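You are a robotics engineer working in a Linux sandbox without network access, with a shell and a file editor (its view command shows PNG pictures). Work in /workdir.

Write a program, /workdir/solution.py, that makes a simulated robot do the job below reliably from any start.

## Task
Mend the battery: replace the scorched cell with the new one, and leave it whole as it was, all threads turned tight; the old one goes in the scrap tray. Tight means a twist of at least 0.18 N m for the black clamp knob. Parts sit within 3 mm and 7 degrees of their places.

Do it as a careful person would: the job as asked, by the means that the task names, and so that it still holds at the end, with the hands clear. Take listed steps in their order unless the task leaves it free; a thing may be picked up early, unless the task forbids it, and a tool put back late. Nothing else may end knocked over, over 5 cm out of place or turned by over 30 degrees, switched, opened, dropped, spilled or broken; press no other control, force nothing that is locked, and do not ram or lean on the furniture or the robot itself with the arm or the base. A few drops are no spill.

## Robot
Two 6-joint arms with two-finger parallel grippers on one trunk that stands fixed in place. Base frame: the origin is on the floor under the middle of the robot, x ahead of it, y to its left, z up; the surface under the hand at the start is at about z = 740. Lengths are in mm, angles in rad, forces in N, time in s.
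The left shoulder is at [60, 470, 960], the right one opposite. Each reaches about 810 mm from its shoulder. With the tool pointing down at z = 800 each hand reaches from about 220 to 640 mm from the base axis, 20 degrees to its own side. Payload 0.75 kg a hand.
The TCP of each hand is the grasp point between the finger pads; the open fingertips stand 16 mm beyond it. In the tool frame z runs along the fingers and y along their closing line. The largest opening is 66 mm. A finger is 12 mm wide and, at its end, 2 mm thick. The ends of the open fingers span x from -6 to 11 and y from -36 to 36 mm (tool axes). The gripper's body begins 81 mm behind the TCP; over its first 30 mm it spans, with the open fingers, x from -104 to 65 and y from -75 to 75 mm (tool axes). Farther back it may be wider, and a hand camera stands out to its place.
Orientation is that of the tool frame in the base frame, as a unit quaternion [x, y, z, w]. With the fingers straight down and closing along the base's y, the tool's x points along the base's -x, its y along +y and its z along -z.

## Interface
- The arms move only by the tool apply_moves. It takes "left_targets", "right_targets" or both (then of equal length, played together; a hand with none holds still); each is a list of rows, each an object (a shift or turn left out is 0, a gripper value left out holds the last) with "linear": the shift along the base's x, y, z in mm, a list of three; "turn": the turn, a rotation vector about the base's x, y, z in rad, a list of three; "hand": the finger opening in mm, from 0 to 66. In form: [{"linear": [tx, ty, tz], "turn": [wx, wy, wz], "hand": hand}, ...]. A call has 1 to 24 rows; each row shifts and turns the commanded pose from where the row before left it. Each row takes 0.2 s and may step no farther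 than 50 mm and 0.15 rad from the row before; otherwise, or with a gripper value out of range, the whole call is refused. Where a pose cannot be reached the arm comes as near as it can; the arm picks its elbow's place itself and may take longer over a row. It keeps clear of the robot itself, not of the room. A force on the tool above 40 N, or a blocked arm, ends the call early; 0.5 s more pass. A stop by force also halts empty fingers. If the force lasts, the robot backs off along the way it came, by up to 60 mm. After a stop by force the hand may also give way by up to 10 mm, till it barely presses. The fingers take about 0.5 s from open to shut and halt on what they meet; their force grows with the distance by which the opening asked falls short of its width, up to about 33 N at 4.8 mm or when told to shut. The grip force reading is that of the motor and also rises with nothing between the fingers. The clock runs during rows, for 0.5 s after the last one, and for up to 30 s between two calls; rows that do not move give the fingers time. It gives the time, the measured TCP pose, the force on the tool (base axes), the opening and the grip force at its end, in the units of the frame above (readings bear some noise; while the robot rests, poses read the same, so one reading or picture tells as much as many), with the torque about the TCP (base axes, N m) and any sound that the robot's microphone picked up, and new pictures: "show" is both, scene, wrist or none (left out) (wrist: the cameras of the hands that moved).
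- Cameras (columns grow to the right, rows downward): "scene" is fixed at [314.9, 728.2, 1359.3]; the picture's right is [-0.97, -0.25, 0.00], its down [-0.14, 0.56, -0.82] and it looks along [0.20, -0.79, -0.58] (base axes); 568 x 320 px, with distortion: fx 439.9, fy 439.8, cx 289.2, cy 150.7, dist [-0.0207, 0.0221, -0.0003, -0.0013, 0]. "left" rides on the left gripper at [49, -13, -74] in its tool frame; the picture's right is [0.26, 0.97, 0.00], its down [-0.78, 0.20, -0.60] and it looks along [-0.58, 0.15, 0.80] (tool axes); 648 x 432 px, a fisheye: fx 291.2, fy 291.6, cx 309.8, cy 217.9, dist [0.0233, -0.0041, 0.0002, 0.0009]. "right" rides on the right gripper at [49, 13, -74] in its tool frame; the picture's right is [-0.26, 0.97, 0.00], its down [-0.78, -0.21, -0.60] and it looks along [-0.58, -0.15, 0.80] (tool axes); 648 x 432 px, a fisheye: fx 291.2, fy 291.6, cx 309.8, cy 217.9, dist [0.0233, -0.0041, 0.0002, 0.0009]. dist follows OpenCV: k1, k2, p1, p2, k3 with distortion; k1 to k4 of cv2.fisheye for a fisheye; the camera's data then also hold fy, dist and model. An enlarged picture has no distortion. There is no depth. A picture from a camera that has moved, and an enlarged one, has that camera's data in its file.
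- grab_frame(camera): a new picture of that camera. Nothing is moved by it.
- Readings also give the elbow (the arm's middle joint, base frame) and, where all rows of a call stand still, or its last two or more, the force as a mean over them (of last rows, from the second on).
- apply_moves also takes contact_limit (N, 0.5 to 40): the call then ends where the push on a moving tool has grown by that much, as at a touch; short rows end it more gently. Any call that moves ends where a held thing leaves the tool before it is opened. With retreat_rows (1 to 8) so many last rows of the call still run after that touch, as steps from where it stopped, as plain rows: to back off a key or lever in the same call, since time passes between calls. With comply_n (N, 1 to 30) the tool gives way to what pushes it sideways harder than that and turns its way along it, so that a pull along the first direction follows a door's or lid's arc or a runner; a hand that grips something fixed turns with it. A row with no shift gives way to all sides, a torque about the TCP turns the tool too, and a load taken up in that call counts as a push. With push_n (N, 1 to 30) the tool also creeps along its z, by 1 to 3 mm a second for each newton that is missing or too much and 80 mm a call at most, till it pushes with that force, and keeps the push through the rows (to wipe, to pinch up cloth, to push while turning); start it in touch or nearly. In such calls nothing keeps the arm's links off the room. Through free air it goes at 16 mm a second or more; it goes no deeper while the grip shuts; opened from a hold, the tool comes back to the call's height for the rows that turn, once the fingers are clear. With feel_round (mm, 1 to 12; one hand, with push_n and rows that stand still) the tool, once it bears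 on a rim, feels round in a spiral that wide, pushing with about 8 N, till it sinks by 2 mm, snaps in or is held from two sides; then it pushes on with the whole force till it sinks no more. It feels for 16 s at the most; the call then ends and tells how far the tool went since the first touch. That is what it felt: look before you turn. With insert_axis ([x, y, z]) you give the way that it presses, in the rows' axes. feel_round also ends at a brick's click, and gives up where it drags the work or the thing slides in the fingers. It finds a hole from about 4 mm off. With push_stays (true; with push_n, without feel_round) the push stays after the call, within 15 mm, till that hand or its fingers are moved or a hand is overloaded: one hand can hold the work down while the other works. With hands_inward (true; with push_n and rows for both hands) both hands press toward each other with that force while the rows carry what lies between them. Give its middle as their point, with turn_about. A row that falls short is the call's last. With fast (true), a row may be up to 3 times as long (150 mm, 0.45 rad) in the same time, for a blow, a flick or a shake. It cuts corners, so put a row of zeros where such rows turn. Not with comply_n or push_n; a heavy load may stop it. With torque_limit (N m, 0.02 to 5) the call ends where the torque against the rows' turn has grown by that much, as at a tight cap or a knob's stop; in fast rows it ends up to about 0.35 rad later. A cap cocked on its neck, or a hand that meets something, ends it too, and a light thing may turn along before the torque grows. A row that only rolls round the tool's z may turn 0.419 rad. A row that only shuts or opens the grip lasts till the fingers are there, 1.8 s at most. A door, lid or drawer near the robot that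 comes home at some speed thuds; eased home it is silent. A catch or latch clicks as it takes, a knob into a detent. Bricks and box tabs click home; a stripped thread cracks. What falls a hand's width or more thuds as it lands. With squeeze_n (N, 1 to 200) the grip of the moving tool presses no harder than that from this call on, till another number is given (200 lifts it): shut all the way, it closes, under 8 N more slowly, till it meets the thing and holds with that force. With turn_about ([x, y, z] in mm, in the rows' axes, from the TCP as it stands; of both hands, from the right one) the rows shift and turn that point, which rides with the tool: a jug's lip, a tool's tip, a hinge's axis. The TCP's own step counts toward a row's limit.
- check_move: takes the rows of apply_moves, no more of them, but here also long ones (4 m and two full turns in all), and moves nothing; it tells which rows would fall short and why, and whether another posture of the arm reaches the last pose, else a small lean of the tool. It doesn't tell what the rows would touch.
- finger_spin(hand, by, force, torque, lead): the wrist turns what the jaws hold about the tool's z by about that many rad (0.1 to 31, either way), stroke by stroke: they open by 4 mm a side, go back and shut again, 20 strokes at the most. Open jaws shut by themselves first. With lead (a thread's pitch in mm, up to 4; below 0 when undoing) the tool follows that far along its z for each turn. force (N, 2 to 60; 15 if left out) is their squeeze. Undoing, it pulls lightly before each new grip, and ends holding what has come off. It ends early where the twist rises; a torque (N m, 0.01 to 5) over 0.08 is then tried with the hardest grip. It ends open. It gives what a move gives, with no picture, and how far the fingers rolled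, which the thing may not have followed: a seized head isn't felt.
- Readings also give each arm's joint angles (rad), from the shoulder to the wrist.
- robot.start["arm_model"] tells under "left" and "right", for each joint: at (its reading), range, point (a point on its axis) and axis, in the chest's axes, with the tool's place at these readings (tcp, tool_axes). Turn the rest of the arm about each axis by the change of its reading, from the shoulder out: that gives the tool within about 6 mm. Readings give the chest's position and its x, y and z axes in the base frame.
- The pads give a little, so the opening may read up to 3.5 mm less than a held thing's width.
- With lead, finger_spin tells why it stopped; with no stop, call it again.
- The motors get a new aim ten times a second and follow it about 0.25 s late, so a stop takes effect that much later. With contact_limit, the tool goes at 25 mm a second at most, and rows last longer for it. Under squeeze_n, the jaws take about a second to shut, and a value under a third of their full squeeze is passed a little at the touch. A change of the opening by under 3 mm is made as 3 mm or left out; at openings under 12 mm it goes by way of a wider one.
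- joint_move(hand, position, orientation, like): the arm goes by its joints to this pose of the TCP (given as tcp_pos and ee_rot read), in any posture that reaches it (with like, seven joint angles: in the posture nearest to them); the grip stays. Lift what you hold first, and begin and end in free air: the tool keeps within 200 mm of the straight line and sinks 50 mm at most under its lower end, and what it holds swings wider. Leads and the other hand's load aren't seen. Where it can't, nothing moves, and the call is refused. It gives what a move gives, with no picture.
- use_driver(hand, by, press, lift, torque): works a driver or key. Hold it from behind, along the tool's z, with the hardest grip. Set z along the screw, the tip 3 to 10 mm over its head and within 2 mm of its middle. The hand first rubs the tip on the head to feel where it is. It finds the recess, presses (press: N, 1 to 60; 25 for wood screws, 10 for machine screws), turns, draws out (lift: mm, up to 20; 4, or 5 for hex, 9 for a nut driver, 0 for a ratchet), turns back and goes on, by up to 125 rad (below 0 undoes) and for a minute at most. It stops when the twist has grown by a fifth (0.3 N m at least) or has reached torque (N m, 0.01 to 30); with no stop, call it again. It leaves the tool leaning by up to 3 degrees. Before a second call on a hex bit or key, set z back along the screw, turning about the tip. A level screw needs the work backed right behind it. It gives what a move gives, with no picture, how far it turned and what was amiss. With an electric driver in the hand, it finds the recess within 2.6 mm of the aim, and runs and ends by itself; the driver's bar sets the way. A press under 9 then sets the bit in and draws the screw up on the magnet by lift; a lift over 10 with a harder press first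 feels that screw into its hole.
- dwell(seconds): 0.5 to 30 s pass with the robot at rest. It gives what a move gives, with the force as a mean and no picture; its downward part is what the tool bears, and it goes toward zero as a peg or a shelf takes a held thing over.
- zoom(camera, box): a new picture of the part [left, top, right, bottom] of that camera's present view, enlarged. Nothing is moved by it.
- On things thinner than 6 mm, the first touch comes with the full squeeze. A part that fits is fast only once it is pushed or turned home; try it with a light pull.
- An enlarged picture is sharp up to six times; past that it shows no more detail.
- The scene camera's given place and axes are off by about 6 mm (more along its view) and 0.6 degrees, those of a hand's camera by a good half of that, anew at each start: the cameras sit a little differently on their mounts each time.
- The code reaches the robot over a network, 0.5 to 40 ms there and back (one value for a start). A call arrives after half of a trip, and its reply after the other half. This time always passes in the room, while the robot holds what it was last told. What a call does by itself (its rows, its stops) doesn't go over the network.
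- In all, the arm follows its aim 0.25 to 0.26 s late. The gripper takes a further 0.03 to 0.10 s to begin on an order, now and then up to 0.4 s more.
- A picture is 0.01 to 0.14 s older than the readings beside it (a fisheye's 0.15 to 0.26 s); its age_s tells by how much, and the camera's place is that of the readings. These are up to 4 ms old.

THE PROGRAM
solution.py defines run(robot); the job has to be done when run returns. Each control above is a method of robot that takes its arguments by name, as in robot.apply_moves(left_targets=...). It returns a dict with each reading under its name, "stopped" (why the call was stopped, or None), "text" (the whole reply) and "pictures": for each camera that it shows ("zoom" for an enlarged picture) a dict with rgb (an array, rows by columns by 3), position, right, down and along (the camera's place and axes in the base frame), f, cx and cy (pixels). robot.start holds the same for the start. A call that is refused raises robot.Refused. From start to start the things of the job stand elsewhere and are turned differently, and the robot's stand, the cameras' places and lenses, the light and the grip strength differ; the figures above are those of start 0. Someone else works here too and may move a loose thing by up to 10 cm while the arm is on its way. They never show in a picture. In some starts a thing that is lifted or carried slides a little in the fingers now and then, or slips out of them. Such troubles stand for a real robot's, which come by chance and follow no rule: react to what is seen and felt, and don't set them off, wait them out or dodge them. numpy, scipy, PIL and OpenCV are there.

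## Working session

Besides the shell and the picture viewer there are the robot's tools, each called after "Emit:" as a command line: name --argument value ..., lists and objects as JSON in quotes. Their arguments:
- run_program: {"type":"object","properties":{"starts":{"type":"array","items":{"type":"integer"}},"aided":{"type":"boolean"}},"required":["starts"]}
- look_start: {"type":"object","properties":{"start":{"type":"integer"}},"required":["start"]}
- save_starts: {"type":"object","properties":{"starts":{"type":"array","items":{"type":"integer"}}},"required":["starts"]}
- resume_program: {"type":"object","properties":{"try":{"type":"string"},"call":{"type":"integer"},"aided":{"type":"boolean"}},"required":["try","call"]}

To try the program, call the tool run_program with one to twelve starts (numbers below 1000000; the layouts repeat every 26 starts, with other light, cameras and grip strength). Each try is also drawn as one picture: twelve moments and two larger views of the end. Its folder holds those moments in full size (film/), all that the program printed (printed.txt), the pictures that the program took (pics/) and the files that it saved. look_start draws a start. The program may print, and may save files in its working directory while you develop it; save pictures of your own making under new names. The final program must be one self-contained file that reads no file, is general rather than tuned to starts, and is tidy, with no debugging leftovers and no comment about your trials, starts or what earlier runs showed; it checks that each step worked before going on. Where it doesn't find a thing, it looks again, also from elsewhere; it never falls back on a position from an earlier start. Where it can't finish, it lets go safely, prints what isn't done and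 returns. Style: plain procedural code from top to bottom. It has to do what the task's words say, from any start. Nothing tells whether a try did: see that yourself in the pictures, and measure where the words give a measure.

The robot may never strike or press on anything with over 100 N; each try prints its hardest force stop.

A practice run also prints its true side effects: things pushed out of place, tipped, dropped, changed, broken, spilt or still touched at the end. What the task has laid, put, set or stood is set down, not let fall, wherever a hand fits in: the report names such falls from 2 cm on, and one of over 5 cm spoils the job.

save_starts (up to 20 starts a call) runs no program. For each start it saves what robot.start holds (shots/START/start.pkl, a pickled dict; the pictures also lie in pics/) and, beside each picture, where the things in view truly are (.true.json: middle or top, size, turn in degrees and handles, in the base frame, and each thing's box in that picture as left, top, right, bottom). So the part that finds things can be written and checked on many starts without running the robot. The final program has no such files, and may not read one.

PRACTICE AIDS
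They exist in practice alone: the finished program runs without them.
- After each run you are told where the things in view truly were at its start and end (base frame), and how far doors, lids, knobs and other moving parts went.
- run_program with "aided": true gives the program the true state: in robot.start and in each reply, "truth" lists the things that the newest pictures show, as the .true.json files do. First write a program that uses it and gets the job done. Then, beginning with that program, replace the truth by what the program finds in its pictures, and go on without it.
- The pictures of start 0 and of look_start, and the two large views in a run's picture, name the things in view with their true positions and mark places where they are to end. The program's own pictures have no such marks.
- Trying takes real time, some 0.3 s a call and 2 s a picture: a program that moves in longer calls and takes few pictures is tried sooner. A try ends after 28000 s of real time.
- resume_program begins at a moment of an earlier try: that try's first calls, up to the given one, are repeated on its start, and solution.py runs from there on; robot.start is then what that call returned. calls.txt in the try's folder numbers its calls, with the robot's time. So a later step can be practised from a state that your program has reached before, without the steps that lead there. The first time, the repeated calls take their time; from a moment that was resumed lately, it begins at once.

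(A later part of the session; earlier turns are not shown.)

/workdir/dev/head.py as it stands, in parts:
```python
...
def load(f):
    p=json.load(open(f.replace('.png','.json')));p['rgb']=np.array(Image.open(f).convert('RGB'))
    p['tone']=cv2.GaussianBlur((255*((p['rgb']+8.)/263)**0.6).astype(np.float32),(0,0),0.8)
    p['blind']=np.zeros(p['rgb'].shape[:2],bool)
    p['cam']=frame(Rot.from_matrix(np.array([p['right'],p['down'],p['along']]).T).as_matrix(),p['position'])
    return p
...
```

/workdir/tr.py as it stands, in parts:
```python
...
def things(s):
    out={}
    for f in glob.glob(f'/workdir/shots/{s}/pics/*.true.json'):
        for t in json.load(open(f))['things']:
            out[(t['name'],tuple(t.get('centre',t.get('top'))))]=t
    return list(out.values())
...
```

```bash
cd /workdir && cat dev/p3_arm.py dev/p4_look.py
```

```text
# ---------------------------------------------------------------- moving the arms

def act(control, **arguments):
    reply = getattr(STATE["robot"], control)(**arguments)
    if "left_tcp_pos" in reply:
        STATE["now"] = reply
    return reply


def opening(hand):
    return STATE["now"][hand + "_width"]


def read_pose(hand):
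    now = STATE["now"]
    return frame(Rot.from_quat(now[hand + "_ee_rot"]).as_matrix(), now[hand + "_tcp_pos"])


def arm_plane(hand, T):
    """Axes that turn with the arm about its base; the readings' errors are nearly fixed in them."""
    return turn("z", heading(T[:3, 3] - ARMS[hand]["shoulder"]))[:3, :3]


def tool(hand):
    """The tool's true pose: its reading, corrected by what the camera last showed."""
    T = read_pose(hand)
    plane = arm_plane(hand, T)
    return nudged(T, plane @ ARMS[hand]["error"][0], plane @ ARMS[hand]["error"][1])


def correct(hand, true):
    T = read_pose(hand)
    ARMS[hand]["error"] = np.array(between(T, true)) @ arm_plane(hand, T)


def set_up_arm(hand):
    start = STATE["robot"].start
    model, camera = start["arm_model"][hand], start["pictures"][hand]
    points = np.array(model["point"]) + start["chest position"]
    links = [points[1], points[3], points[5], np.add(model["tcp"], start["chest position"])]
    ARMS[hand] = {"model": model, "points": points, "shoulder": points[1], "links": norm(np.diff(links, axis=0), axis=1),
                  "mount": inv(read_pose(hand)) @ camera_pose(camera), "error": np.zeros((2, 3)),
                  "command": read_pose(hand), "slack": np.zeros(6), "holds": None, "grip": None}


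def camera_pose(pic):
    return frame(Rot.from_matrix(np.c_[pic["right"], pic["down"], pic["along"]]).as_matrix(), pic["position"])


def joints(hand):
    return np.array(STATE["now"][hand + "_joint angles"])


def jacobian(hand):
    model, tip = ARMS[hand]["model"], read_pose(hand)[:3, 3]
    T, columns = np.eye(4), []
    for axis, point, angle in zip(np.array(model["axis"]), ARMS[hand]["points"], joints(hand) - model["at"]):
        if axis.any():
            way = T[:3, :3] @ axis
            columns.append(np.r_[np.cross(way, tip - carry(T, point)), way])
            R = Rot.from_rotvec(axis * angle).as_matrix()
            T = T @ frame(R, point - R @ point)
    return np.array(columns).T


def play_rows(hand, steps, width=None, **options):
    """Runs rows of shift and turn, and keeps track of where each joint stands in its dead band."""
    arm = ARMS[hand]
    for first in range(0, len(steps), 24):
        part = np.array(steps[first:first + 24], float)
        rows = [{"linear": step[:3].tolist(), "turn": step[3:].tolist()} for step in part]
        if width is not None:
            rows[0]["hand"] = float(width)
        before = read_pose(hand)
        reply = act("apply_moves", **{hand + "_targets": rows}, **options)
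        to_joints = np.linalg.pinv(jacobian(hand))
        for step in part:
            arm["command"] = nudged(arm["command"], step[:3], step[3:])
            arm["slack"] = np.clip(arm["slack"] + to_joints @ step, -PLAY, PLAY)
        if np.abs(part[:, :3]).sum() < 40:
            moved = to_joints @ np.concatenate(between(before, read_pose(hand)))
            arm["slack"] = np.where(np.abs(moved) > 0.005, np.sign(moved) * PLAY, 0.85 * arm["slack"])
        if reply["stopped"]:
            arm["command"], arm["slack"] = read_pose(hand), np.zeros(6)
            return reply["stopped"]
    return None


def split(step, pace):
    """A shift and turn cut into rows no longer than pace."""
    count = int(np.ceil(max(norm(step[:3]) / pace, norm(step[3:]) / min(pace / 200, 0.14), 1e-6)))
    return [step / count] * count


def steer(hand, goal, loose=1.0, most_rows=8):
    """One move toward a pose. It takes up the joints' dead bands and spares the stiff joints a needless reversal."""
    want, J, slack = np.concatenate(between(tool(hand), goal)), jacobian(hand), ARMS[hand]["slack"]
    weight = 1 / np.array([0.2, 0.2, loose, 0.008, 0.008, 0.008])
    best = None
    for free in product((0, 1), repeat=3):
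        A = J * weight[:, None] * np.r_[free, 1, 1, 1]
        change = np.linalg.solve(A.T @ A + np.eye(6) * 25, A.T @ (want * weight))
        take_up = (np.sign(change) * PLAY - slack) * np.clip(np.abs(change) / 0.002, 0, 0.75)
        cost = ((A @ change - want * weight) ** 2).sum() + 0.2 * sum(free) + 100 * np.abs(take_up[:3]).sum()
        if best is None or cost < best[0]:
            best = cost, change, take_up
    rows = []
    for change, most in ((best[2], most_rows // 2), (best[1], most_rows)):
        count = max(int(np.clip(np.ceil(np.abs(change).max() / 0.002), 1, most)), len(split(J @ change, 10)))
        rows += [J @ change / count] * count
    return play_rows(hand, rows)


def go_exactly(hand, goal, within=0.4, loose=1.0):
    """Steers until the tool rests at a nearby pose: within so many mm sideways and loose mm in height."""
    for _ in range(9):
        move, spin = between(tool(hand), goal)
        if norm(move[:2]) < within and abs(move[2]) < 1.3 * loose and norm(spin) < 0.01 + within / 100:
            return True
        steer(hand, goal, loose, 8 if norm(move) < 5 and within < 1 else 4)
    return False


def blend(hand, A, B, share):
    """A pose between two others, turning the way round that the wrist allows."""
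    yaws = [heading(T[:3, 1]) - 90 for T in (A, B)]
    outward = [heading(T[:3, 3] - ARMS[hand]["shoulder"]) for T in (A, B)]
    yaws = [out + wrap(yaw - out) for yaw, out in zip(yaws, outward)]
    first, last = [turn("z", -yaw) @ frame(T[:3, :3]) for yaw, T in zip(yaws, (A, B))]
    T = turn("z", yaws[0] + share * (yaws[1] - yaws[0])) @ nudged(first, 0, share * between(first, last)[1])
    return frame(T[:3, :3], A[:3, 3] + share * (B[:3, 3] - A[:3, 3]))


def path_through(hand, poses, pace):
    path = [poses[0]]
    for A, B in zip(poses, poses[1:]):
        half = np.concatenate(between(A, blend(hand, A, B, 0.5)))
        count = len(split(2.1 * half, pace))
        path += [blend(hand, A, B, (k + 1) / count) for k in range(count)]
    return path


def sweep(hand, poses, pace=25, width=None):
    """A plain move through free air."""
    path = path_through(hand, [tool(hand), *poses], pace)
    steps = [row for A, B in zip(path, path[1:]) for row in split(np.concatenate(between(A, B)), 45)]
    return play_rows(hand, steps[:-1] + [steps[-1] * share for share in (0.6, 0.3, 0.1)], width)


def command_anew(hand):
    """Sets the commanded pose outright, so that it is known exactly from here on."""
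    T, now = ARMS[hand]["command"], joints(hand).tolist()
    act("joint_move", hand=hand, position=T[:3, 3].tolist(), orientation=Rot.from_matrix(T[:3, :3]).as_quat().tolist(), like=now)


def roll(hand, angle, pace=0.41, **options):
    """Turns the last joint alone; above 0 is anticlockwise from above."""
    count = int(np.ceil(abs(angle) / pace))
    return play_rows(hand, [np.r_[0, 0, 0, -ARMS[hand]["command"][:3, 2] * angle / count]] * count, **options)


def set_fingers(hand, width, **options):
    play_rows(hand, [np.zeros(6)], width, **options)


def pointing(yaw, tilt=0):
    """The tool pointing down and, by tilt, toward yaw; its fingers close level."""
    return turn("z", yaw) @ turn("y", 180 - tilt)


# ---------------------------------------------------------------- looking

def finger_section(width, side, z):
    """The corners of a finger's cross-section at z in the tool's frame: near inner, far inner, near outer, far outer."""
    back = 16 - z
    return [(x, side * (width / 2 + y), z) for y in (0.105 * back, 1.37 + 0.467 * back)
            for x in (8.32 + 0.185 * back, -1.52 - 0.361 * back)]


def finger_edges(width):
    edges = []
    for side in (-1, 1):
        tip, root = finger_section(width, side, 16), finger_section(width, side, -6)
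        for a, b in ((tip[0], tip[1]), (tip[0], tip[1]), (tip[1], root[1]), (tip[2], root[2])):
            edges.append(("line", (a[0], b[0]), (a[1], b[1]), 0, a[2], b[2]))
    return edges


def corners(shape):
    """Points whose hull is the shape's."""
    points = []
    for kind, x, y, size, z0, z1 in shape:
        if kind == "box":
            points += product((x - size[0], x + size[0]), (y - size[1], y + size[1]), (z0, z1))
        elif kind == "rod":
            points += [ahead(a) * size + (x, y, z) for a in range(0, 360, 24) for z in (z0, z1)]
    return np.array(points, float)


def shade(pic, points, grow=0):
    """The pixels that the hull of these points covers."""
    mask = np.zeros(pic["rgb"].shape[:2], np.uint8)
    seen = carry(inv(pic["pose"]), points)
    if seen[:, 2].max() > 5:
        hull = cv2.convexHull(np.clip(project(pic, seen), -20000, 20000).round().astype(np.int32))
        cv2.fillConvexPoly(mask, hull, 1)
        if grow:
            cv2.polylines(mask, [hull], True, 1, 2 * int(grow))
    return mask > 0


def snap(hand, box=CLOSE):
    """An enlarged picture of a hand's camera, with the camera's true pose and the part that the gripper hides."""
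    time.sleep(0.35)
    pic = dict(act("zoom", camera=hand, box=box)["pictures"]["zoom"])
    pic["rgb"] = np.asarray(pic["rgb"])
    pic["tone"] = cv2.GaussianBlur((255 * ((pic["rgb"] + 8.0) / 263) ** 0.6).astype(np.float32), (0, 0), 0.8)
    pic["hand"], pic["pose"] = hand, tool(hand) @ ARMS[hand]["mount"]
    width = opening(hand)
    pic["fingers"] = shade(pic, carry(tool(hand), list(product((-120, 0), (-90, 90), (-75, -66)))))
    for side in (-1, 1):
        finger = finger_section(width, side, 16) + finger_section(width, side, -70)
        knuckle = list(product((0, 27), (side * (width / 2 + 6), side * 110), (-38, -66)))
        pic["fingers"] |= shade(pic, carry(tool(hand), finger), 6) | shade(pic, carry(tool(hand), knuckle), 6)
    pic["blind"] = pic["fingers"]
    return pic


def calibrate(hand):
    """Finds where the camera sits on the gripper from how it sees the open fingers. Gives how well they fitted."""
    pic = snap(hand)
    pic["blind"] = np.zeros_like(pic["blind"])
    T, share = fit(pic, finger_edges(opening(hand)), inv(ARMS[hand]["mount"]), 10, (5, 0.15, 0.15))
    if share > 0.7:
        ARMS[hand]["mount"] = inv(T)
    return share
```

```bash
cd /workdir && cat dev/x1.py dev/x2.py dev/dbg.py dev/head.py dev/mont.py dev/sc.py; cat tr.py
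```

```text
def moved(shape,x,y,z): return [(k,a+x,b+y,s,z0+z,z1+z) for k,a,b,s,z0,z1 in shape]
def anchor(h,shape,reach,doubt,first=False,pic=None):
    pic=pic or snap(h);B=THINGS['case']['pose']
    T,s=fit(pic,shape,inv(pic['pose'])@B,reach,doubt)
    if s>.5:
        correct(h,B@inv(T)@inv(ARMS[h]['mount']));pic['pose']=B@inv(T)
    print('   error',ARMS[h]['error'][0],np.degrees(ARMS[h]['error'][1]));return pic
def run(robot):
    STATE.update(robot=robot,now=robot.start)
    for h in HANDS: set_up_arm(h)
    h='left'
    c=[t['centre'] for t in robot.start['truth'] if t['name']=='black clamp knob'][0]
    B=shift(c[0],c[1],740);THINGS['case']={'pose':B}
    cells=[p for x,y in SOCKETS for p in moved(CELL,x,y,CELL_SEAT)]+[('ring',x,y,9.5,CASE_TOP,CASE_TOP) for x,y in SOCKETS]
    full=CASE+cells+moved(LID,0,0,70)+moved(KNOB,0,0,84)
    sweep('right',[shift(300,-380,1050)@pointing(0)])
    sweep(h,[shift(330,300,900)@pointing(0)])
    command_anew(h)
    m=ARMS[h]['mount'];calibrate(h);print('mount',between(m,ARMS[h]['mount']))
    sweep(h,[B@shift(-50,50,135)@pointing(-45,20)]);act('dwell',seconds=.5)
    anchor(h,full,35,(15,4,4))
    st(h,'looked')
    go=B@shift(0,0,130)@pointing(-170)
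    sweep(h,[nudged(go,[0,0,8])],width=42);go_exactly(h,go,1,3);anchor(h,full,8,(3,.7,.7));st(h,'above')
    for k in range(3): roll(h,1.5);st(h,'free')
    roll(h,-4.5);st(h,'free')
    z=84
    for k in range(14):
        go_exactly(h,B@shift(0,0,z+20)@pointing(-170),1,1)
        st(h,'ready')
        set_fingers(h,0);roll(h,4.5);st(h,'turned');set_fingers(h,42);st(h,'open');roll(h,-4.5)
        pic=anchor(h,full[:-1]+moved(KNOB,0,0,z),6,(3,.7,.7))
        if DBG['fits'][-1]['s']<.5: break
        T,s=fit(pic,KNOB,inv(pic['pose'])@B@shift(0,0,z+.5),4,(3,.5,.01));K=(inv(B)@pic['pose']@T)[:3,3];print('KNOB',K,s);z=np.clip(K[2],z,z+1.5)
        act('zoom',camera='scene',box=[250,160,300,190])
def run(robot):
    STATE.update(robot=robot,now=robot.start)
    for h in HANDS: set_up_arm(h)
    h='left';C=shift(430,170,960)@pointing(-39);ARMS[h]['command']=C;command_anew(h)
    play_rows(h,[np.r_[0,0,-5,0,0,0]]*4);act('dwell',seconds=3)
    P=arm_plane(h,C)
    def case(name,f,n=8):
        A=[];Q=[];p0=read_pose(h)[:3,3];q0=joints(h)
        for k in range(n):
            play_rows(h,f(k))
            for i in range(3):
                if i: play_rows(h,[np.zeros(6)])
                A.append((read_pose(h)[:3,3]-p0)@P);Q.append((joints(h)-q0)/.001534)
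        A=np.array(A).reshape(n,3,3);Q=np.array(Q).reshape(n,3,7);print(name)
        for j in range(2): print('   ','rt'[j],' | '.join(' '.join('%4.1f'%v for v in a[:,j]) for a in A))
        for j in (4,6): print('   ',j,' | '.join(' '.join('%4d'%round(v) for v in a[:,j]) for a in Q))
    sg=lambda k:(1 if k%4 in(0,3) else -1)
    case('roll .004x3',lambda k:[np.r_[0,0,0,0,0,.004*sg(k)]]*3,6)
    case('roll .1x3',lambda k:[np.r_[0,0,0,0,0,.1*sg(k)]]*3,6)
    case('z -3',lambda k:[np.r_[0,0,-3,0,0,0]],6)
    case('z -1x3',lambda k:[np.r_[0,0,-1,0,0,0]]*3,6)
    case('j5 2mrad',lambda k:[jacobian(h)[:,4]*.002],8)
    case('j5 -.5mrad x4',lambda k:[jacobian(h)[:,4]*-.0005]*4,8)

# ---- dev
import pickle,time
T0=time.time()
from PIL import Image
np.set_printoptions(precision=2,suppress=True,linewidth=170)
DBG={'n':0,'fits':[]}
_act=act
def act(control,**a):
    r=_act(control,**a);DBG['n']+=1
    if control=='zoom': r['pictures']['zoom']['n']=DBG['n']
    ex=[l for l in r['text'].split('\n') if not l.startswith(('left_','right_','chest','t:','left joints','right joints','stops so far','stopped'))]
    if control not in('zoom',) and (ex or r['stopped']): print('   #',DBG['n'],control,r['stopped'],ex)
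    return r
_fit=fit
def fit(pic,shape,guess,reach,doubt):
    T,s=_fit(pic,shape,guess,reach,doubt)
    off=inv(guess)@T
    print('   fit',DBG['n'],shape[0][0],len(shape),round(s,2),off[:3,3],np.degrees(rotvec(off)))
    im=(255*(pic['rgb']/255.)**0.7).astype(np.uint8);im[pic['blind'],0]=np.minimum(im[pic['blind'],0],200)+40
    for TT,col in((guess,(255,0,255)),(T,(255,255,0))):
        for u in edge_points(pic,shape,TT,max(1.5,5*TT[2,3]/pic['f'])*(2 if TT is guess else 1))[1]: cv2.circle(im,tuple(np.round(u*16).astype(int)),10,col,-1,cv2.LINE_AA,4)
    k=len(DBG['fits']);Image.fromarray(im).save(f"fit_{DBG['n']:03d}_{k:02d}.jpg",quality=88)
    DBG['fits'].append(dict(n=DBG['n'],png=cv2.imencode('.png',pic['rgb'])[1],blind=np.packbits(pic['blind']),f=pic['f'],cx=pic['cx'],cy=pic['cy'],pose=pic['pose'],hand=pic['hand'],shape=shape,guess=guess,reach=reach,doubt=doubt,T=T,s=s,read=read_pose(pic['hand']),q=joints(pic['hand']),mount=ARMS[pic['hand']]['mount'],w=opening(pic['hand'])))
    return T,s
def st(h,tag='',ref=None):
    T=tool(h);n=STATE['now']
    if ref is None: ref=THINGS['case']['pose'] if 'case' in THINGS else np.eye(4)
    U=inv(ref)@T
    print(DBG['n'],'t',n['t'],'real',round(time.time()-T0),tag,U[:3,3],'z-axis deg',np.degrees(U[:2,2]),'yaw',round(heading(U[:3,1])-90,1),'F',n[h+'_wrist_force'],'M',n[h+'_moment'],'w',n[h+'_width'],n[h+'_finger_force'])
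_st=steer
def steer(hand,goal,*a,**k):
    J=np.linalg.pinv(jacobian(hand));b=read_pose(hand);c=ARMS[hand]['command'];sl=ARMS[hand]['slack'];w=np.concatenate(between(tool(hand),goal))
    r=_st(hand,goal,*a,**k)
    f=lambda v:np.round(v*1000).astype(int)
    print('      err',w[:3].round(1),'want',f(J@w),'slack',f(sl),'cmd',f(J@np.concatenate(between(c,ARMS[hand]['command']))),'got',f(J@np.concatenate(between(b,read_pose(hand)))),'F',STATE['now'][hand+'_wrist_force'])
    return r
_ge=go_exactly
def go_exactly(hand,goal,*a,**k):
    n=DBG['n'];ok=_ge(hand,goal,*a,**k);m,s=between(tool(hand),goal);print('   exact',DBG['n'],ok,DBG['n']-n,'calls',m,np.degrees(s));return ok
_run=run
def run(robot):
    try: _run(robot)
    except Exception:
        import traceback;print(traceback.format_exc())
    pickle.dump(DBG['fits'],open('fits.pkl','wb'));print('\n'*3000)
import numpy as np, cv2, json, pickle
from itertools import product
from numpy.linalg import inv, norm
from scipy.spatial.transform import Rotation as Rot
from PIL import Image
np.set_printoptions(precision=2,suppress=True,linewidth=170)
exec(open('/workdir/dev/p1_geom.py').read());exec(open('/workdir/dev/p2_fit.py').read())
from mont import mont
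def load(f):
    p=json.load(open(f.replace('.png','.json')));p['rgb']=np.array(Image.open(f).convert('RGB'))
    p['tone']=cv2.GaussianBlur((255*((p['rgb']+8.)/263)**0.6).astype(np.float32),(0,0),0.8)
    p['blind']=np.zeros(p['rgb'].shape[:2],bool)
    p['cam']=frame(Rot.from_matrix(np.array([p['right'],p['down'],p['along']]).T).as_matrix(),p['position'])
    return p
def draw(p,items,k=2):
    im=cv2.resize((255*(p['rgb']/255.)**0.7).astype(np.uint8),None,fx=k,fy=k,interpolation=cv2.INTER_CUBIC)
    for shape,T,col in items:
        _,px,_=edge_points(p,shape,T,1.5)
        for u in px: cv2.circle(im,tuple(np.round(((u+.5)*k-.5)*16).astype(int)),20,col,-1,cv2.LINE_AA,4)
    return im
def refine_dims(model,d,V,free=None,iters=4,focal=False,verbose=True):
    from scipy.optimize import least_squares
    d=np.array(d,float);free=list(range(len(d))) if free is None else free
    def nrm(s):
        k,x,y,sz,z0,z1=s;sz=np.broadcast_to(sz,2);return np.array([x,y,z0]),np.array([sz[0],sz[1],max(z1-z0,1e-3)])
    for it in range(iters):
        D=[]
        for p,T in V:
            sh=model(d);eye=inv(T)[:3,3];P,px,nr=edge_points(p,sh,T,1.2)
            own=np.zeros(len(P),int);dist=np.full(len(P),1e9)
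            for i,s in enumerate(sh):
                Q,_=outline([s],eye,1.2)
                if len(Q)==0: continue
                e=norm(P[:,None]-Q[None],axis=2).min(1);own[e<dist]=i;dist=np.minimum(dist,e)
            o,w=edge_hits(p,px,nr,5);k=(w/(1+(o/2.5)**2)).argmax(1);e=np.arange(len(P));o=o[e,k];w=w[e,k]
            N=np.array([nrm(s) for s in sh]);D.append(((P-N[own,0])/N[own,1],own,px+o[:,None]*nr,nr,w))
        def res(x):
            dd=d.copy();dd[free]=x[:len(free)];N=np.array([nrm(s) for s in model(dd)]);out=[(dd-d)*0.3]
            for i,((p,T),(U,own,q,nr,w)) in enumerate(zip(V,D)):
                y=x[len(free)+6*i:][:6];TT=T@frame(Rot.from_rotvec(y[3:]/100).as_matrix(),y[:3])
                pp=dict(p,f=p['f']*(1+x[-1]/100*focal),cx=p['cx']+x[-2]*focal,cy=p['cy']+x[-3]*focal)
                out.append(((project(pp,carry(TT,U*N[own,1]+N[own,0]))-q)*nr).sum(1)*w)
            return np.concatenate(out)
        s=least_squares(res,np.r_[d[free],np.zeros(6*len(V)+3)],loss='cauchy',f_scale=0.5,max_nfev=25)
        d[free]=s.x[:len(free)]
        for i,v in enumerate(V):
            y=s.x[len(free)+6*i:][:6];v[1]=v[1]@frame(Rot.from_rotvec(y[3:]/100).as_matrix(),y[:3])
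        if verbose: print(d,s.x[-3:]*focal,np.median(abs(s.fun[s.fun!=0])).round(3))
    return d
import sys
from PIL import Image,ImageDraw
def mont(files,cols,size,out='/workdir/pics/m.png'):
    ims=[Image.open(f).convert('RGB') if isinstance(f,str) else Image.fromarray(f) for f in files]
    h=max(int(size*i.height/i.width) for i in ims)
    W=Image.new('RGB',(size*cols,h*((len(ims)+cols-1)//cols)))
    for k,(i,f) in enumerate(zip(ims,files)):
        i=i.resize((size,int(size*i.height/i.width)),Image.LANCZOS)
        ImageDraw.Draw(i).text((3,3),'/'.join(f.split('/')[-3::2]) if isinstance(f,str) else str(k),fill='yellow')
        W.paste(i,(size*(k%cols),h*(k//cols)))
    W.save(out)
if __name__=='__main__': mont(sys.argv[3:],int(sys.argv[1]),int(sys.argv[2]))
import glob,sys;from PIL import Image
print(' '.join([f for f in sorted(glob.glob(sys.argv[1]+'/pics/*zoom.png')) if Image.open(f).width==568]))
import json,glob,pickle,sys
def things(s):
    out={}
    for f in glob.glob(f'/workdir/shots/{s}/pics/*.true.json'):
        for t in json.load(open(f))['things']:
            out[(t['name'],tuple(t.get('centre',t.get('top'))))]=t
    return list(out.values())
if __name__=='__main__':
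  for s in range(28):
    T=things(s)
    d=pickle.load(open(f'shots/{s}/start.pkl','rb'))
    print(s,'L',d['left_tcp_pos'],'R',d['right_tcp_pos'],'cam',d['pictures']['scene']['position'],'chest',d['chest position'])
    for n in ['battery case','scorched cell','new cell','cell stand','scrap tray']:
        print('   ',n[:7],[(t['centre'],t['yaw'],t['tilt']) for t in T if t['name']==n],end='')
    print()
```

View /workdir/start0/pics/000_scene.png

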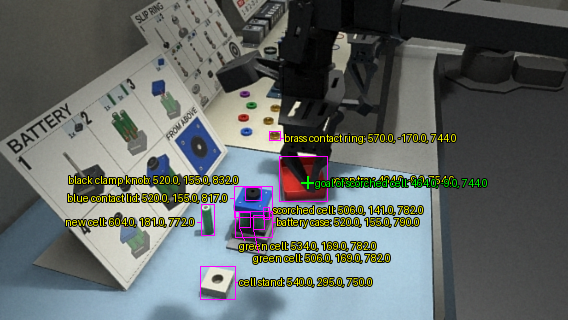

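```bash
cd /workdir && ls runs/009_start2 runs/010_start2 | head -80; python3 - <<'E'
import json,pickle
from tr import things
for t in things(0): print(t)
d=pickle.load(open('shots/0/start.pkl','rb'))
print(d['arm_model'])
print(d.keys())
E
```

```text
runs/009_start2:
calls.txt
film
film.png
fits.pkl
pics
printed.txt
solution.py

runs/010_start2:
calls.txt
film
film.png
fit_004_00.jpg
fit_007_01.jpg
fit_015_02.jpg
fit_026_03.jpg
fit_026_04.jpg
fit_034_05.jpg
fit_034_06.jpg
fit_040_07.jpg
fit_040_08.jpg
fit_053_09.jpg
fit_053_10.jpg
fit_065_11.jpg
fit_065_12.jpg
fit_080_13.jpg
fit_080_14.jpg
fit_093_15.jpg
fit_093_16.jpg
fit_107_17.jpg
fit_107_18.jpg
fit_117_19.jpg
fit_117_20.jpg
fit_123_21.jpg
fit_123_22.jpg
fit_135_23.jpg
fit_135_24.jpg
fit_148_25.jpg
fit_148_26.jpg
fit_163_27.jpg
fit_163_28.jpg
fit_178_29.jpg
fit_178_30.jpg
fits.pkl
pics
printed.txt
solution.py
{'name': 'green cell', 'centre': [534.0, 169.0, 782.0], 'size': [18.0, 18.0, 65.0], 'yaw': -90.0, 'tilt': 0, 'foot_top_z': [750.0, 815.0]}
{'name': 'green cell', 'centre': [506.0, 169.0, 782.0], 'size': [18.0, 18.0, 65.0], 'yaw': -90.0, 'tilt': 0, 'foot_top_z': [750.0, 815.0]}
{'name': 'new cell', 'centre': [604.0, 181.0, 772.0], 'size': [18.0, 18.0, 65.0], 'yaw': 6.0, 'tilt': 0, 'foot_top_z': [740.0, 805.0], 'box': [184, 203, 204, 239]}
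{'name': 'blue contact lid', 'centre': [520.0, 155.0, 817.0], 'size': [56.0, 56.0, 14.0], 'yaw': -90.0, 'tilt': 0, 'foot_top_z': [810.0, 824.0]}
{'name': 'black clamp knob', 'centre': [520.0, 155.0, 832.0], 'size': [28.0, 28.0, 16.0], 'yaw': -90.0, 'tilt': 0, 'foot_top_z': [824.0, 840.0]}
{'name': 'scorched cell', 'centre': [506.0, 141.0, 782.0], 'size': [18.0, 18.0, 65.0], 'yaw': -90.0, 'tilt': 0, 'foot_top_z': [750.0, 815.0]}
{'name': 'scrap', 'top': [464.0, -9.0, 744.0], 'size': [114.0, 84.0], 'yaw': -70.0}
{'name': 'scrap tray', 'centre': [464.0, -9.0, 754.0], 'size': [120.0, 90.0, 28.0], 'yaw': -70.0, 'tilt': 0, 'foot_top_z': [740.0, 768.0], 'box': [29, 59, 132, 157]}
{'name': 'cell stand', 'centre': [540.0, 295.0, 750.0], 'size': [44.0, 44.0, 20.0], 'yaw': -90.0, 'tilt': 0, 'foot_top_z': [740.0, 760.0], 'box': [258, 166, 296, 206]}
{'name': 'battery case', 'centre': [520.0, 155.0, 790.0], 'size': [56.0, 56.0, 89.0], 'yaw': -90.0, 'tilt': 0, 'foot_top_z': [746.0, 835.0], 'box': [155, 138, 172, 145]}
{'name': 'blue blade fuse', 'centre': [518.0, 476.0, 758.0], 'size': [19.0, 5.0, 19.0], 'yaw': -90.0, 'tilt': 0, 'foot_top_z': [748.0, 767.0]}
{'name': 'brass contact ring', 'centre': [570.0, -170.0, 744.0], 'size': [28.0, 28.0, 9.0], 'yaw': -90.0, 'tilt': 0, 'foot_top_z': [740.0, 749.0]}
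{'name': 'ball bearing', 'centre': [535.0, -235.0, 745.0], 'size': [32.0, 32.0, 10.0], 'yaw': -90.0, 'tilt': 0, 'foot_top_z': [740.0, 750.0], 'box': [-9, 132, 9, 156]}
{'name': 'green terminal plug', 'centre': [570.0, 476.0, 757.0], 'size': [15.0, 12.0, 20.0], 'yaw': -90.0, 'tilt': 0, 'foot_top_z': [747.0, 767.0], 'box': [384, 222, 397, 233]}
{'name': 'green terminal plug', 'centre': [570.0, 528.0, 757.0], 'size': [15.0, 12.0, 20.0], 'yaw': 90.0, 'tilt': 0, 'foot_top_z': [747.0, 767.0]}
{'name': 'orange terminal plug', 'centre': [626.0, 476.0, 757.0], 'size': [10.0, 12.0, 20.0], 'yaw': -90.0, 'tilt': 0, 'foot_top_z': [747.0, 767.0], 'box': [373, 248, 382, 260]}
{'left': {'at': [0.49916, 0.05585, 0.0, 1.61757, 0.00122, 1.48929, 0.49602], 'range': [[-3.05433, 3.05433], [-1.81514, 1.22173], [0.0, 0.0], [0.03491, 3.10669], [-3.05433, 3.05433], [-1.8326, 2.19911], [-3.05433, 3.05433]], 'point': [[60.0, 470.0, -48.0], [60.0, 470.0, 0.0], [60.0, 470.0, 0.0], [126.9, 433.5, 296.2], [301.6, 338.3, 275.7], [388.9, 290.7, 265.5], [386.9, 291.6, 160.8]], 'axis': [[0.0, 0.0, -1.0], [0.4787, 0.878, 0.0], [0.0, 0.0, 0.0], [0.4787, 0.878, 0.0], [-0.8734, 0.4762, 0.1024], [0.4786, 0.8781, -0.0012], [0.0191, -0.009, 0.9998]], 'slides': [False, False, False, False, False, False, False], 'tcp': [385.2, 292.5, 65.8], 'tool_axes': [[-0.9998, 0.0022, 0.0183], [0.0024, 1.0, 0.009], [-0.0183, 0.009, -0.9998]]}, 'right': {'at': [0.98751, 0.67457, 0.0, 0.77929, 0.00017, 1.71252, 0.97808], 'range': [[-3.05433, 3.05433], [-1.81514, 1.22173], [0.0, 0.0], [0.03491, 3.10669], [-3.05433, 3.05433], [-1.8326, 2.19911], [-3.05433, 3.05433]], 'point': [[60.0, -470.0, -48.1], [60.0, -470.0, 0.0], [60.0, -470.0, 0.0], [188.8, -274.8, 197.1], [298.2, -109.0, 220.5], [352.9, -26.1, 232.1], [351.5, -28.3, 127.4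]], 'axis': [[0.0, 0.0, 1.0], [-0.8346, 0.5508, 0.0], [0.0, 0.0, 0.0], [-0.8346, 0.5508, 0.0], [0.547, 0.8289, 0.1167], [-0.8347, 0.5508, 0.0002], [-0.0139, -0.0206, -0.9997]], 'slides': [False, False, False, False, False, False, False], 'tcp': [350.2, -30.2, 32.4], 'tool_axes': [[-0.9999, -0.0084, 0.0132], [-0.0087, 0.9998, -0.0205], [-0.0131, -0.0206, -0.9997]]}}
dict_keys(['stopped', 'text', 't', 'left_tcp_pos', 'left_ee_rot', 'left_wrist_force', 'left_moment', 'left_width', 'left_finger_force', 'left_joint angles', 'left_elbow', 'right_tcp_pos', 'right_ee_rot', 'right_wrist_force', 'right_moment', 'right_width', 'right_finger_force', 'right_joint angles', 'right_elbow', 'chest position', 'chest axes', 'pictures', 'arm_model'])
```

```bash
cd /workdir && grep . runs/010_start2/printed.txt | grep -E "err |exact" | head -75 | cut -c1-200
```

```text
      err [-2.7  1.2 -6. ] want [  -5  -68  146   18 -131  -16] slack [ 4 10 -8 -4  3 -4] cmd [ -11  -82  156   24 -133  -16] got [   0  -56  147   14 -135   -8] F [9.2, -8.4, -0.8]
      err [1.7 1.4 6.6] want [ -5 -13   1   3   3  -6] slack [ -3 -10   8   4  -3  -4] cmd [ -6 -12   0   3   9  -6] got [ -2 -13   6   7  10  -9] F [1.0, -1.1, -2.9]
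      err [3.9 0.1 1.5] want [-3  0 -5 -4 -8  3] slack [ -3 -10   8   4   3  -4] cmd [ -4   0   0  -9 -19   9] got [ -6  -5   6  -6 -17  -1] F [-0.6, 0.1, -2.4]
      err [-1.  -1.6  0.5] want [  3   5 -10   2   9   4] slack [-4 -8  8 -4 -3  3] cmd [ 0  0  0 15 -2  0] got [ 0  2 -5 13 -5  1] F [4.2, -3.7, -1.2]
      err [-1.   1.5  0.2] want [  3   2  -5 -11  14   4] slack [-3 -7  7  4 -3  3] cmd [  8   0   0 -17  12   4] got [ -1  -3   4 -14  10  -1] F [1.2, -1.3, -2.2]
      err [-0.8 -2.7  0.2] want [  3   5 -10   4   4   5] slack [ 3 -6  6 -4  3  3] cmd [  4   0   0  10 -11   5] got [ 3  0 -2  4 -6  8] F [4.3, -3.2, -1.4]
   exact 14 True 6 calls [-0.25  0.26 -0.08] [ 0.29  0.28 -0.23]
      err [ -2.1   1.3 -26.3] want [  2  27  39  -4 -51 -34] slack [ 3 -8 -8 -3  3  4] cmd [  3  41  51  -5 -55 -40] got [  1  15  53   1 -62 -51] F [-2.5, 1.3, 1.3]
      err [ 0.4  0.1 -2.2] want [  1  10 -12  -5   9  17] slack [ 4 10  8 -4 -3 -4] cmd [ 0  4  0 -2 -3 21] got [ 1  4  1 -3 -5 11] F [0.2, -0.5, 1.5]
   exact 21 True 2 calls [0.08 0.06 0.13] [0.39 0.28 0.25]
      err [ 0.7 -1.8  3.6] want [  0   6 -24   5  22 -14] slack [ 3 10 -8  4  3  4] cmd [  0   6 -24   5  22 -20] got [  2   0  -9   1  13 -21] F [-7.3, 6.7, 0.1]
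      err [ 1.6 -1.   1.2] want [ -2   6 -15   4   8   6] slack [ 3  8 -8  3  3 -4] cmd [  0   7 -15  -6   8  16] got [  0  13 -30   0  23  -1] F [-7.7, 7.3, -1.2]
   exact 29 True 2 calls [-0.02  0.58 -0.39] [-0.41 -0.15  0.63]
   exact 35 True 0 calls [-0.19  0.65  1.27] [-0.55 -0.1  -0.07]
      err [-0.6  1.9  3.4] want [ -4 -18  22   5 -12  -5] slack [ 3 10 -8 -3  3  4] cmd [ -9 -33  34  10 -16 -11] got [ -1 -19  43   9 -27 -22] F [8.1, -7.3, -2.3]
      err [ 3.3 -0.   5.4] want [ -3   0 -18  -4  14  16] slack [ -3 -10   8   4  -3  -4] cmd [ -3   0 -31 -10  18  22] got [ -5  -2 -33  -3  24   7] F [3.6, -3.5, -0.8]
      err [-2.6  0.5 -5.2] want [  3   1  16  -1 -10  10] slack [-4 -7 -8 -3  3  4] cmd [  9   0  30  -1 -17  10] got [  1   1  29  -2 -19  12] F [4.0, -3.0, -0.9]
      err [ 0.4 -2.4  3.8] want [  2   0 -13   2   9  -2] slack [ 3 -5  8 -3 -3  4] cmd [  3   0 -25   8  13  -8] got [  3  -3 -23   6  20   2] F [-4.5, 3.7, -1.1]
      err [ 0.1  1.4 -4.5] want [ -1   2  11  -4 -12  -4] slack [ 3 -3 -8  4  3 -3] cmd [  0   0  27 -11 -21  -4] got [  1   1  20  -7 -25   0] F [6.7, -5.7, 0.0]
      err [-0.2  0.2  1.8] want [-1  2 -9  3 13 -4] slack [ 3 -2  8 -4 -3 -3] cmd [ 0 -9  0  1  8 -3] got [ 0 -3  5 -1  2 -6] F [5.5, -5.4, -1.5]
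      err [ 0.7 -1.1  1.7] want [ -1   4 -14   5  11   2] slack [ 2 -8  8 -3  3 -4] cmd [ 0 -4  0  7 -9  9] got [ 1  0 -3  0  3  5] F [3.4, -0.9, -1.9]
   exact 48 True 7 calls [ 0.88 -0.44  1.  ] [-0.17  0.23 -0.02]
      err [ 0.   0.3 -1.4] want [  0   4  -3  -1   3 -17] slack [ 3 -1  1 -3  3  4] cmd [  0   0   9  -2 -10 -23] got [  1  -2  12   1 -20 -36] F [8.2, -6.8, -1.3]
      err [-0.2  1.3  1.2] want [ -1   5 -14  -2  21  19] slack [ 3 -1  8 -3 -3 -4] cmd [  0   0 -17  -5  16  27] got [ 0 -1 -9 -6 18 14] F [2.0, -0.5, -2.6]
      err [-0.2 -0.3 -1.7] want [-1  6 -5  4  4  5] slack [ 2  0 -8 -4  3  4] cmd [ 0 11  0  8 -7  6] got [ 0 -1 -4  3 -2  8] F [-1.6, 1.3, -0.4]
      err [-0.8  1.1 -3.1] want [-1  7 -2  1  6 -2] slack [ 2  8 -7  3 -3  4] cmd [ 0  7  0 -7  8 -3] got [ 1  0 -3 -1  7  1] F [-2.5, 3.3, 1.3]
      err [-0.3  0.7 -3.8] want [-1  6  1  2 -1 -3] slack [ 2  8 -6 -3  3  1] cmd [ 0  8  0 -2 -2 -3] got [ 0  3  0 -1 -2  0] F [-5.5, 4.0, 1.3]
      err [-0.5  0.4 -2. ] want [-1  3  0  4  1 -3] slack [ 1  8 -5 -3  1 -2] cmd [ 0  5  0  0  2 -3] got [ 1  3  0 -3  0  0] F [-2.8, 2.7, 1.1]
   exact 60 True 6 calls [-0.17  0.21 -0.27] [-0.21  0.31  0.04]
      err [-0.3 -0.6  2.9] want [  0  -4  -3   4   5 -12] slack [ 3 -5  7  4 -3  4] cmd [  0  -9   0   3   6 -18] got [  0   1  -2   5  11 -27] F [-2.5, 2.1, -1.2]
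      err [ 1.7 -0.9  2.9] want [-1 -6  1  0 -7 14] slack [ 3 -8  6  3  3 -4] cmd [  0  -7   0  -8 -11  21] got [  0   1   1 -10 -17   9] F [7.5, -6.0, -1.2]
      err [-1.8 -0.3  3.6] want [-1 -6 -1 10 10  6] slack [ 3 -8  5 -4 -3  4] cmd [ 0 -8  0 13 14  7] got [ 0 -1  1 11 18 14] F [-1.0, 1.9, -2.2]
      err [ 2.5 -1.   3.3] want [-2 -5 -2  0 -7 -9] slack [ 2 -8  4  4  3  4] cmd [  0  -7   0 -11 -14 -12] got [  0  -1  -9  -5 -14  -5] F [5.7, -4.9, -2.0]
      err [-2.3  1.7  0.2] want [-1 -4  7  4  6 -3] slack [ 2 -8 -8 -4 -3 -3] cmd [ 0  0  0  6 18 -1] got [ 0 -7  8  0 13  0] F [5.4, -4.3, -2.1]
      err [ 0.9 -0.8 -1.2] want [-1  3 -1  4 -6 -4] slack [  1 -10   8   2   3  -3] cmd [  0   0   4   0 -16  -2] got [ 0  0 -1  0 -2  1] F [-1.5, 1.4, -2.2]
      err [ 0.6 -0.2 -1.6] want [-2  3  0  4 -5 -4] slack [ 1 -8  7  2 -3 -3] cmd [  0   0   6  -4 -11  -1] got [  1   0  -1   0 -14   1] F [4.7, -3.9, 0.4]
      err [-1.4  1.9 -1.7] want [-2  3  1  4  9 -4] slack [ 1 -7  7 -2 -3 -3] cmd [-6  0  6  9  8 -5] got [ 0  0  6  5  4 -7] F [5.4, -4.8, -0.3]
      err [0.9 0.9 0.2] want [-2  2 -5  0  5  3] slack [-3 -6  8  3  3 -4] cmd [-3  0  0  0 -2  9] got [ 0  1  2  3  0 -1] F [7.3, -6.8, -1.8]
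   exact 75 False 9 calls [1.64 0.66 1.23] [ 0.1  -0.13  0.29]
      err [-0.1 -4.1  1.1] want [  7   5 -14  -4   3 -17] slack [ 3 -8 -8 -3  3  4] cmd [  7   0  -4  -4 -12 -23] got [  6   1  -7   1 -10 -33] F [4.0, -3.2, -1.4]
      err [-0.8  0.7 -0.1] want [ 2  3 -6 -5 11 16] slack [ 4 -7 -8 -3 -3 -4] cmd [ 2  0  0 -5 10 22] got [ 1 -1  0 -4 11 11] F [-2.4, 4.0, -1.9]
      err [ 0.7 -0.8 -0.7] want [ 0  5 -7 -1  1  5] slack [ 3 -6 -7 -3  3  4] cmd [  0   0   0   3 -10   5] got [ 1  0 -5 -5 -2  3] F [1.4, -0.7, -0.5]
      err [-0.7  0.2 -2.2] want [-1  5 -2  4  3  3] slack [ 3 -5 -6 -1 -3  3] cmd [ 0 15  0  5  4  5] got [ 0  0  0  6 -6  4] F [1.3, -0.2, 1.8]
      err [-1.   1.7 -2.2] want [-1  5 -2 -2  9 -1] slack [ 2  8 -5  4 -3  3] cmd [ 0  5  0 -9 12  0] got [ 0  4  0 -8 16  4] F [-1.7, 2.5, 1.3]
      err [ 0.7 -1.8  0.1] want [-1  1 -2  7 -7 -6] slack [ 2  8 -4 -4  3  3] cmd [  0   0   0  10 -13 -10] got [ 0  2  2 10 -9 -2] F [-2.9, 3.4, 1.1]
      err [1.4 0.5 1.9] want [-1 -2 -3 -4  2 -3] slack [ 2  7 -4  4 -3 -3] cmd [  0   0 -10 -13  10  -2] got [  0   4 -12  -6  11   0] F [-7.1, 6.4, 0.8]
   exact 88 True 7 calls [0.31 0.34 0.58] [-0.32 -0.18 -0.07]
      err [-1.4 -0.5  1.1] want [ -2   1  -6  12  12 -10] slack [ 3 -8  7 -3  3  4] cmd [  0  -3   0  12   5 -13] got [  0  -1   4   9  -7 -16] F [2.6, -1.9, -0.5]
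      err [-0.5  0.9  2. ] want [ -2   2 -10   3  17   7] slack [ 3 -8  6  4 -3 -4] cmd [ 0 -5  0 -8 11 15] got [ 0 -2  4 -4 14  9] F [-1.1, 1.2, -0.4]
      err [ 1.8 -2.   1.8] want [ -2   4 -14   7   4  -3] slack [ 2 -8  5 -3  3  4] cmd [  0  -4   0   7 -16   0] got [  1   3 -10   7  -3   1] F [-5.1, 4.0, -1.5]
      err [0.6 1.3 0.4] want [-2  1 -4  0  6 -4] slack [ 2 -8 -8  4 -3  3] cmd [-7  0  0  0  6 -9] got [ 0  0  2  1 -5 -1] F [5.9, -5.4, -1.0]
      err [0.1 1.8 0.6] want [-2  2 -5 -2 12 -3] slack [-3 -7 -7  3 -3 -3] cmd [-2  0 -3 -7 13 -3] got [-1 -2  7 -4 14 -9] F [-3.4, 2.7, -2.1]
      err [ 2.8 -1.9  1.3] want [ -2   4 -12   3  -2   6] slack [-3 -6  8 -3  3 -4] cmd [ -2  -5   0   8 -20  12] got [ -2   1  -6   7 -19   6] F [5.6, -4.7, -1.2]
      err [-1.2  1.7  0.1] want [ 1  3 -6 -5 17  1] slack [-3 -8 -8  4 -3  4] cmd [ 0  0  0 -9 15 -1] got [ 0 -1  2 -8 11  2] F [2.2, -2.6, -0.8]
      err [-0.4 -1.3  0.1] want [ 1  4 -9  4  7 -1] slack [-3 -7 -7 -4  3  3] cmd [ 0  0  0 12 -7 -8] got [ 0 -1  0  9  0 -4] F [-0.3, -0.1, -1.3]
   exact 102 True 8 calls [ 0.58 -0.2  -0.31] [ 0.28 -0.06  0.04]
      err [-3.  -0.3 -3. ] want [ 7  5  0 -8  7  1] slack [ 3 -8 -8 -4  3  4] cmd [ 7 19  0 -8  7  1] got [ 1  8 -1 -4 19 -2] F [-7.9, 7.5, 0.9]
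      err [ 0.2 -3.6  1.4] want [  6  -3   1  -3 -12   2] slack [ 3 10 -7 -3  3  3] cmd [  6   0  -6  -4 -10   3] got [  8   1  -7  -8 -10   2] F [-7.2, 7.5, 0.2]
      err [-0.7  1.   0.1] want [-2 -4  8  4 -2  1] slack [ 4  8 -8 -4 -3  3] cmd [ 0  0  0 -2 10  5] got [0 0 0 1 2 0] F [-1.8, 3.2, 0.4]
      err [-0.3  1.1  0.1] want [-2 -5  8  3 -4  1] slack [ 3  7 -7 -3  3  3] cmd [ 0  0  0 -4  5  5] got [ 0  0  1 -6  8  9] F [1.3, -0.7, 1.3]
   exact 112 True 4 calls [ 0.19 -0.97  0.34] [-0.68 -0.07 -0.24]
   exact 118 True 0 calls [-0.35 -0.45  0.68] [-0.34 -0.02 -1.02]
      err [-0.8 -0.3 -0. ] want [ -1  -9  17   7 -16 -21] slack [ 3 -8  7 -3 -3  4] cmd [  0 -10  17  10 -16 -25] got [  0   2   9  11 -11 -35] F [3.8, -3.9, -0.2]
      err [0.9 1.  3.7] want [ -1 -12   9  -4  -6  14] slack [ 3 -8  8  4 -3 -4] cmd [  0 -13   9 -13  -6  22] got [  0  -2  12 -14 -13  10] F [6.5, -5.5, -1.4]
      err [-0.4 -1.3  6.2] want [ -2 -10  -3  11   7   4] slack [ 2 -8  8 -4 -3  4] cmd [  0 -12   0  12   8   7] got [ 1 -5 -1  9 20 17] F [0.2, 1.1, -3.6]
      err [ 3.4 -1.7  3.1] want [ -2  -4  -3   1 -12 -13] slack [  2 -10   7   4   3   4] cmd [  0  -6   0 -11 -20 -15] got [  0 -12   6  -6 -26  -9] F [1.7, -1.3, -2.8]
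      err [-1.2  0.6 -1.5] want [-2  7 -8  6 14 -3] slack [  2 -10   8  -4  -3  -4] cmd [0 0 5 8 0 1] got [ 1  0 -2  1 -2 -2] F [6.2, -6.3, -1.3]
      err [-1.6  1.7 -2.3] want [-2  7 -6  5 15 -1] slack [ 1 -8  7  3 -3 -3] cmd [ 0  0  8 -5  6  8] got [ 1 -3 13 -1 -3  1] F [8.9, -7.1, -1.1]
   exact 130 True 6 calls [ 0.53 -0.02 -0.33] [0.1  0.66 0.15]
      err [ 1.5 -0.5 -4. ] want [ -7  23 -29  16  20 -27] slack [ 3 -8 -8 -3  3  4] cmd [-12  37 -29  21  20 -33] got [ -2  17 -15  20  13 -41] F [-6.9, 6.3, 1.0]
      err [3.7 1.5 0.8] want [ -5   5 -12  -3   5  13] slack [-3 10 -8  4  3 -4] cmd [ -6   5 -12  -9   5  19] got [-8  2 -6 -4  2 -1] F [-4.0, 3.6, -0.5]
      err [-0.5 -1.9  0.5] want [ 3  2 -6  1  2 14] slack [-4  8 -8 -3  3  3] cmd [ 9  0 -2  7 -6 14] got [  0   4 -11   1  -1  20] F [-4.5, 3.8, 0.8]
      err [-2.2  0.2 -0.2] want [ 2 -1  4  0  5 -6] slack [ 3  7 -8  3 -3  4] cmd [  3   0   0  -2  13 -12] got [ 0  1 -3  0 17 -1] F [-7.4, 7.7, 0.0]
      err [-0.1 -1.2 -0.7] want [  2  -2   7   0 -12  -5] slack [ 3  6 -7  0  3 -3] cmd [ 2  0  0 -2 -8 -5] got [  4   0   1   0 -10  -4] F [-7.6, 6.1, -0.4]
      err [ 0.1  1.5 -0.2] want [-2 -3  6  0 -2 -1] slack [ 3  5 -6 -2 -3 -3] cmd [ 0  0  0 -8  9  8] got [ 0  0  1 -4 -2 -1] F [0.9, -1.4, 1.5]
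```

```bash
cd /workdir && grep . runs/011_start2/printed.txt | head -40 | cut -c1-220; head -30 runs/011_start2/calls.txt | cut -c1-250
```

```text
roll .004x3
    r -0.5 -0.5 -0.4 | -0.2 -0.3 -0.5 | -1.1 -1.0 -1.0 | -1.0 -1.0 -1.0 | -1.0 -1.0 -1.0 | -1.1 -1.0 -1.0
    t  0.2  0.2  0.2 |  0.2  0.3  0.4 |  0.5  0.5  0.5 |  0.4  0.4  0.5 |  0.3  0.3  0.4 |  0.4  0.5  0.5
    4   -1   -1   -1 |   -1   -1   -1 |   -3   -3   -3 |   -1   -1   -1 |   -1   -1   -1 |   -1   -1   -1
    6    1    1    1 |   -3   -3   -3 |   -6   -7   -7 |   -8   -8   -8 |   -3   -3   -3 |   -3   -3   -3
roll .1x3
    r  0.5  0.4  0.3 |  0.3  0.2  0.2 |  0.2  0.5  0.4 |  0.8  0.7  0.6 |  0.6  0.6  0.6 | -0.7 -0.6 -0.5
    t -0.1 -0.2 -0.1 | -0.1 -0.1 -0.1 | -0.1 -0.3 -0.2 | -0.2 -0.2 -0.1 | -0.1  0.0  0.0 |  1.1  1.2  1.1
    4    1    1    1 |    1    1    1 |    1    1    1 |    1    1    1 |    1    1    1 |   -2   -2   -2
    6  186  187  187 |    4    3    3 | -191 -192 -192 |  -10   -8   -8 |  187  188  188 |    5    5    5
z -3
    r  1.1  1.1  1.2 |  2.3  2.2  2.2 |  3.2  3.2  3.1 |  2.7  2.6  2.5 |  3.0  2.4  2.3 |  2.4  2.4  2.3
    t  0.0 -0.1 -0.1 |  0.0 -0.0 -0.0 |  0.0  0.0  0.0 | -0.3 -0.2 -0.3 | -0.2 -0.1 -0.0 | -0.2 -0.2 -0.3
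    4    0    1    1 |    1    1    1 |    1    1    1 |    1    1    1 |    1    1    1 |    1    1    1
    6    0   -3   -3 |   -3   -3   -3 |   -3   -3   -3 |   -3   -3   -3 |   -3   -3   -3 |   -3   -3   -3
z -1x3
    r -0.5 -0.6 -0.7 | -0.6 -0.4 -0.5 | -0.3 -0.3 -0.4 | -0.4 -0.6 -0.7 | -0.1 -0.1 -0.3 |  0.1 -0.0 -0.0
    t -0.0 -0.0 -0.1 |  0.1  0.0 -0.0 | -0.1 -0.1 -0.1 |  0.0  0.1  0.1 |  0.1  0.0  0.0 | -0.2 -0.1 -0.1
    4    0    0    0 |    0    0    0 |    0    0    0 |    0    0    0 |    0    0    0 |    0    0    0
    6    0    0    0 |    0    0    0 |    0    0    0 |    0    0    0 |   -1   -1   -1 |   -1   -1   -1
j5 2mrad
    r -1.1 -1.1 -1.3 | -1.4 -1.5 -1.6 | -1.7 -1.8 -1.8 | -2.5 -2.6 -2.7 | -4.3 -4.3 -4.3 | -4.3 -4.3 -4.3 | -4.4 -4.5 -4.5 | -4.5 -4.6 -4.6
    t  0.3  0.3  0.3 |  0.3  0.3  0.2 |  0.3  0.3  0.1 |  0.4  0.3  0.4 |  0.2  0.1  0.0 |  0.1  0.1  0.1 |  0.2  0.1  0.1 |  0.2  0.1  0.4
    4    0    0    0 |    0    0    0 |    0    0    0 |    0    0    0 |    0    0    0 |    0    0    0 |    0    0    0 |    0    0    0
    6    0    0    0 |    0    0    0 |    0    0    0 |    0    0    0 |    0    0    0 |    0    0    0 |    0    0    0 |    0    0    0
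j5 -.5mrad x4
    r -0.1 -0.1 -0.3 | -0.3 -0.3 -0.3 | -0.2 -0.2 -0.2 | -0.5 -0.3 -0.3 |  0.1  0.1  0.3 |  0.4  0.5  0.6 |  2.8  2.8  2.8 |  2.6  2.7  2.8
    t  0.0  0.0  0.0 |  0.0  0.0  0.0 |  0.1  0.1  0.1 |  0.1  0.1  0.2 |  0.1 -0.2 -0.2 | -0.2 -0.2 -0.1 | -0.2 -0.2 -0.2 | -0.2 -0.1 -0.2
    4    0    0    0 |    0    0    0 |    0    0    0 |    0    0    0 |    0    0    0 |    0    0    0 |    1    1    1 |    1    0    0
    6    0    0    0 |    0    0    0 |    0    0    0 |    0    0    0 |    0    0    0 |    0    0    0 |    0    0    0 |    0    0    0
1 1.4 s joint_move
2 2.7 s apply_moves
3 6.2 s dwell
4 7.3 s apply_moves
5 8.0 s apply_moves
6 8.7 s apply_moves
7 9.8 s apply_moves
8 10.5 s apply_moves
9 11.2 s apply_moves
10 12.4 s apply_moves
11 13.1 s apply_moves
12 13.8 s apply_moves
13 14.9 s apply_moves
14 15.6 s apply_moves
15 16.3 s apply_moves
16 17.4 s apply_moves
17 18.1 s apply_moves
18 18.9 s apply_moves
19 20.0 s apply_moves
20 20.7 s apply_moves
21 21.4 s apply_moves
22 22.5 s apply_moves
23 23.2 s apply_moves
24 23.9 s apply_moves
25 25.0 s apply_moves
26 25.7 s apply_moves
27 26.4 s apply_moves
28 27.6 s apply_moves
29 28.3 s apply_moves
30 29.0 s apply_moves
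```

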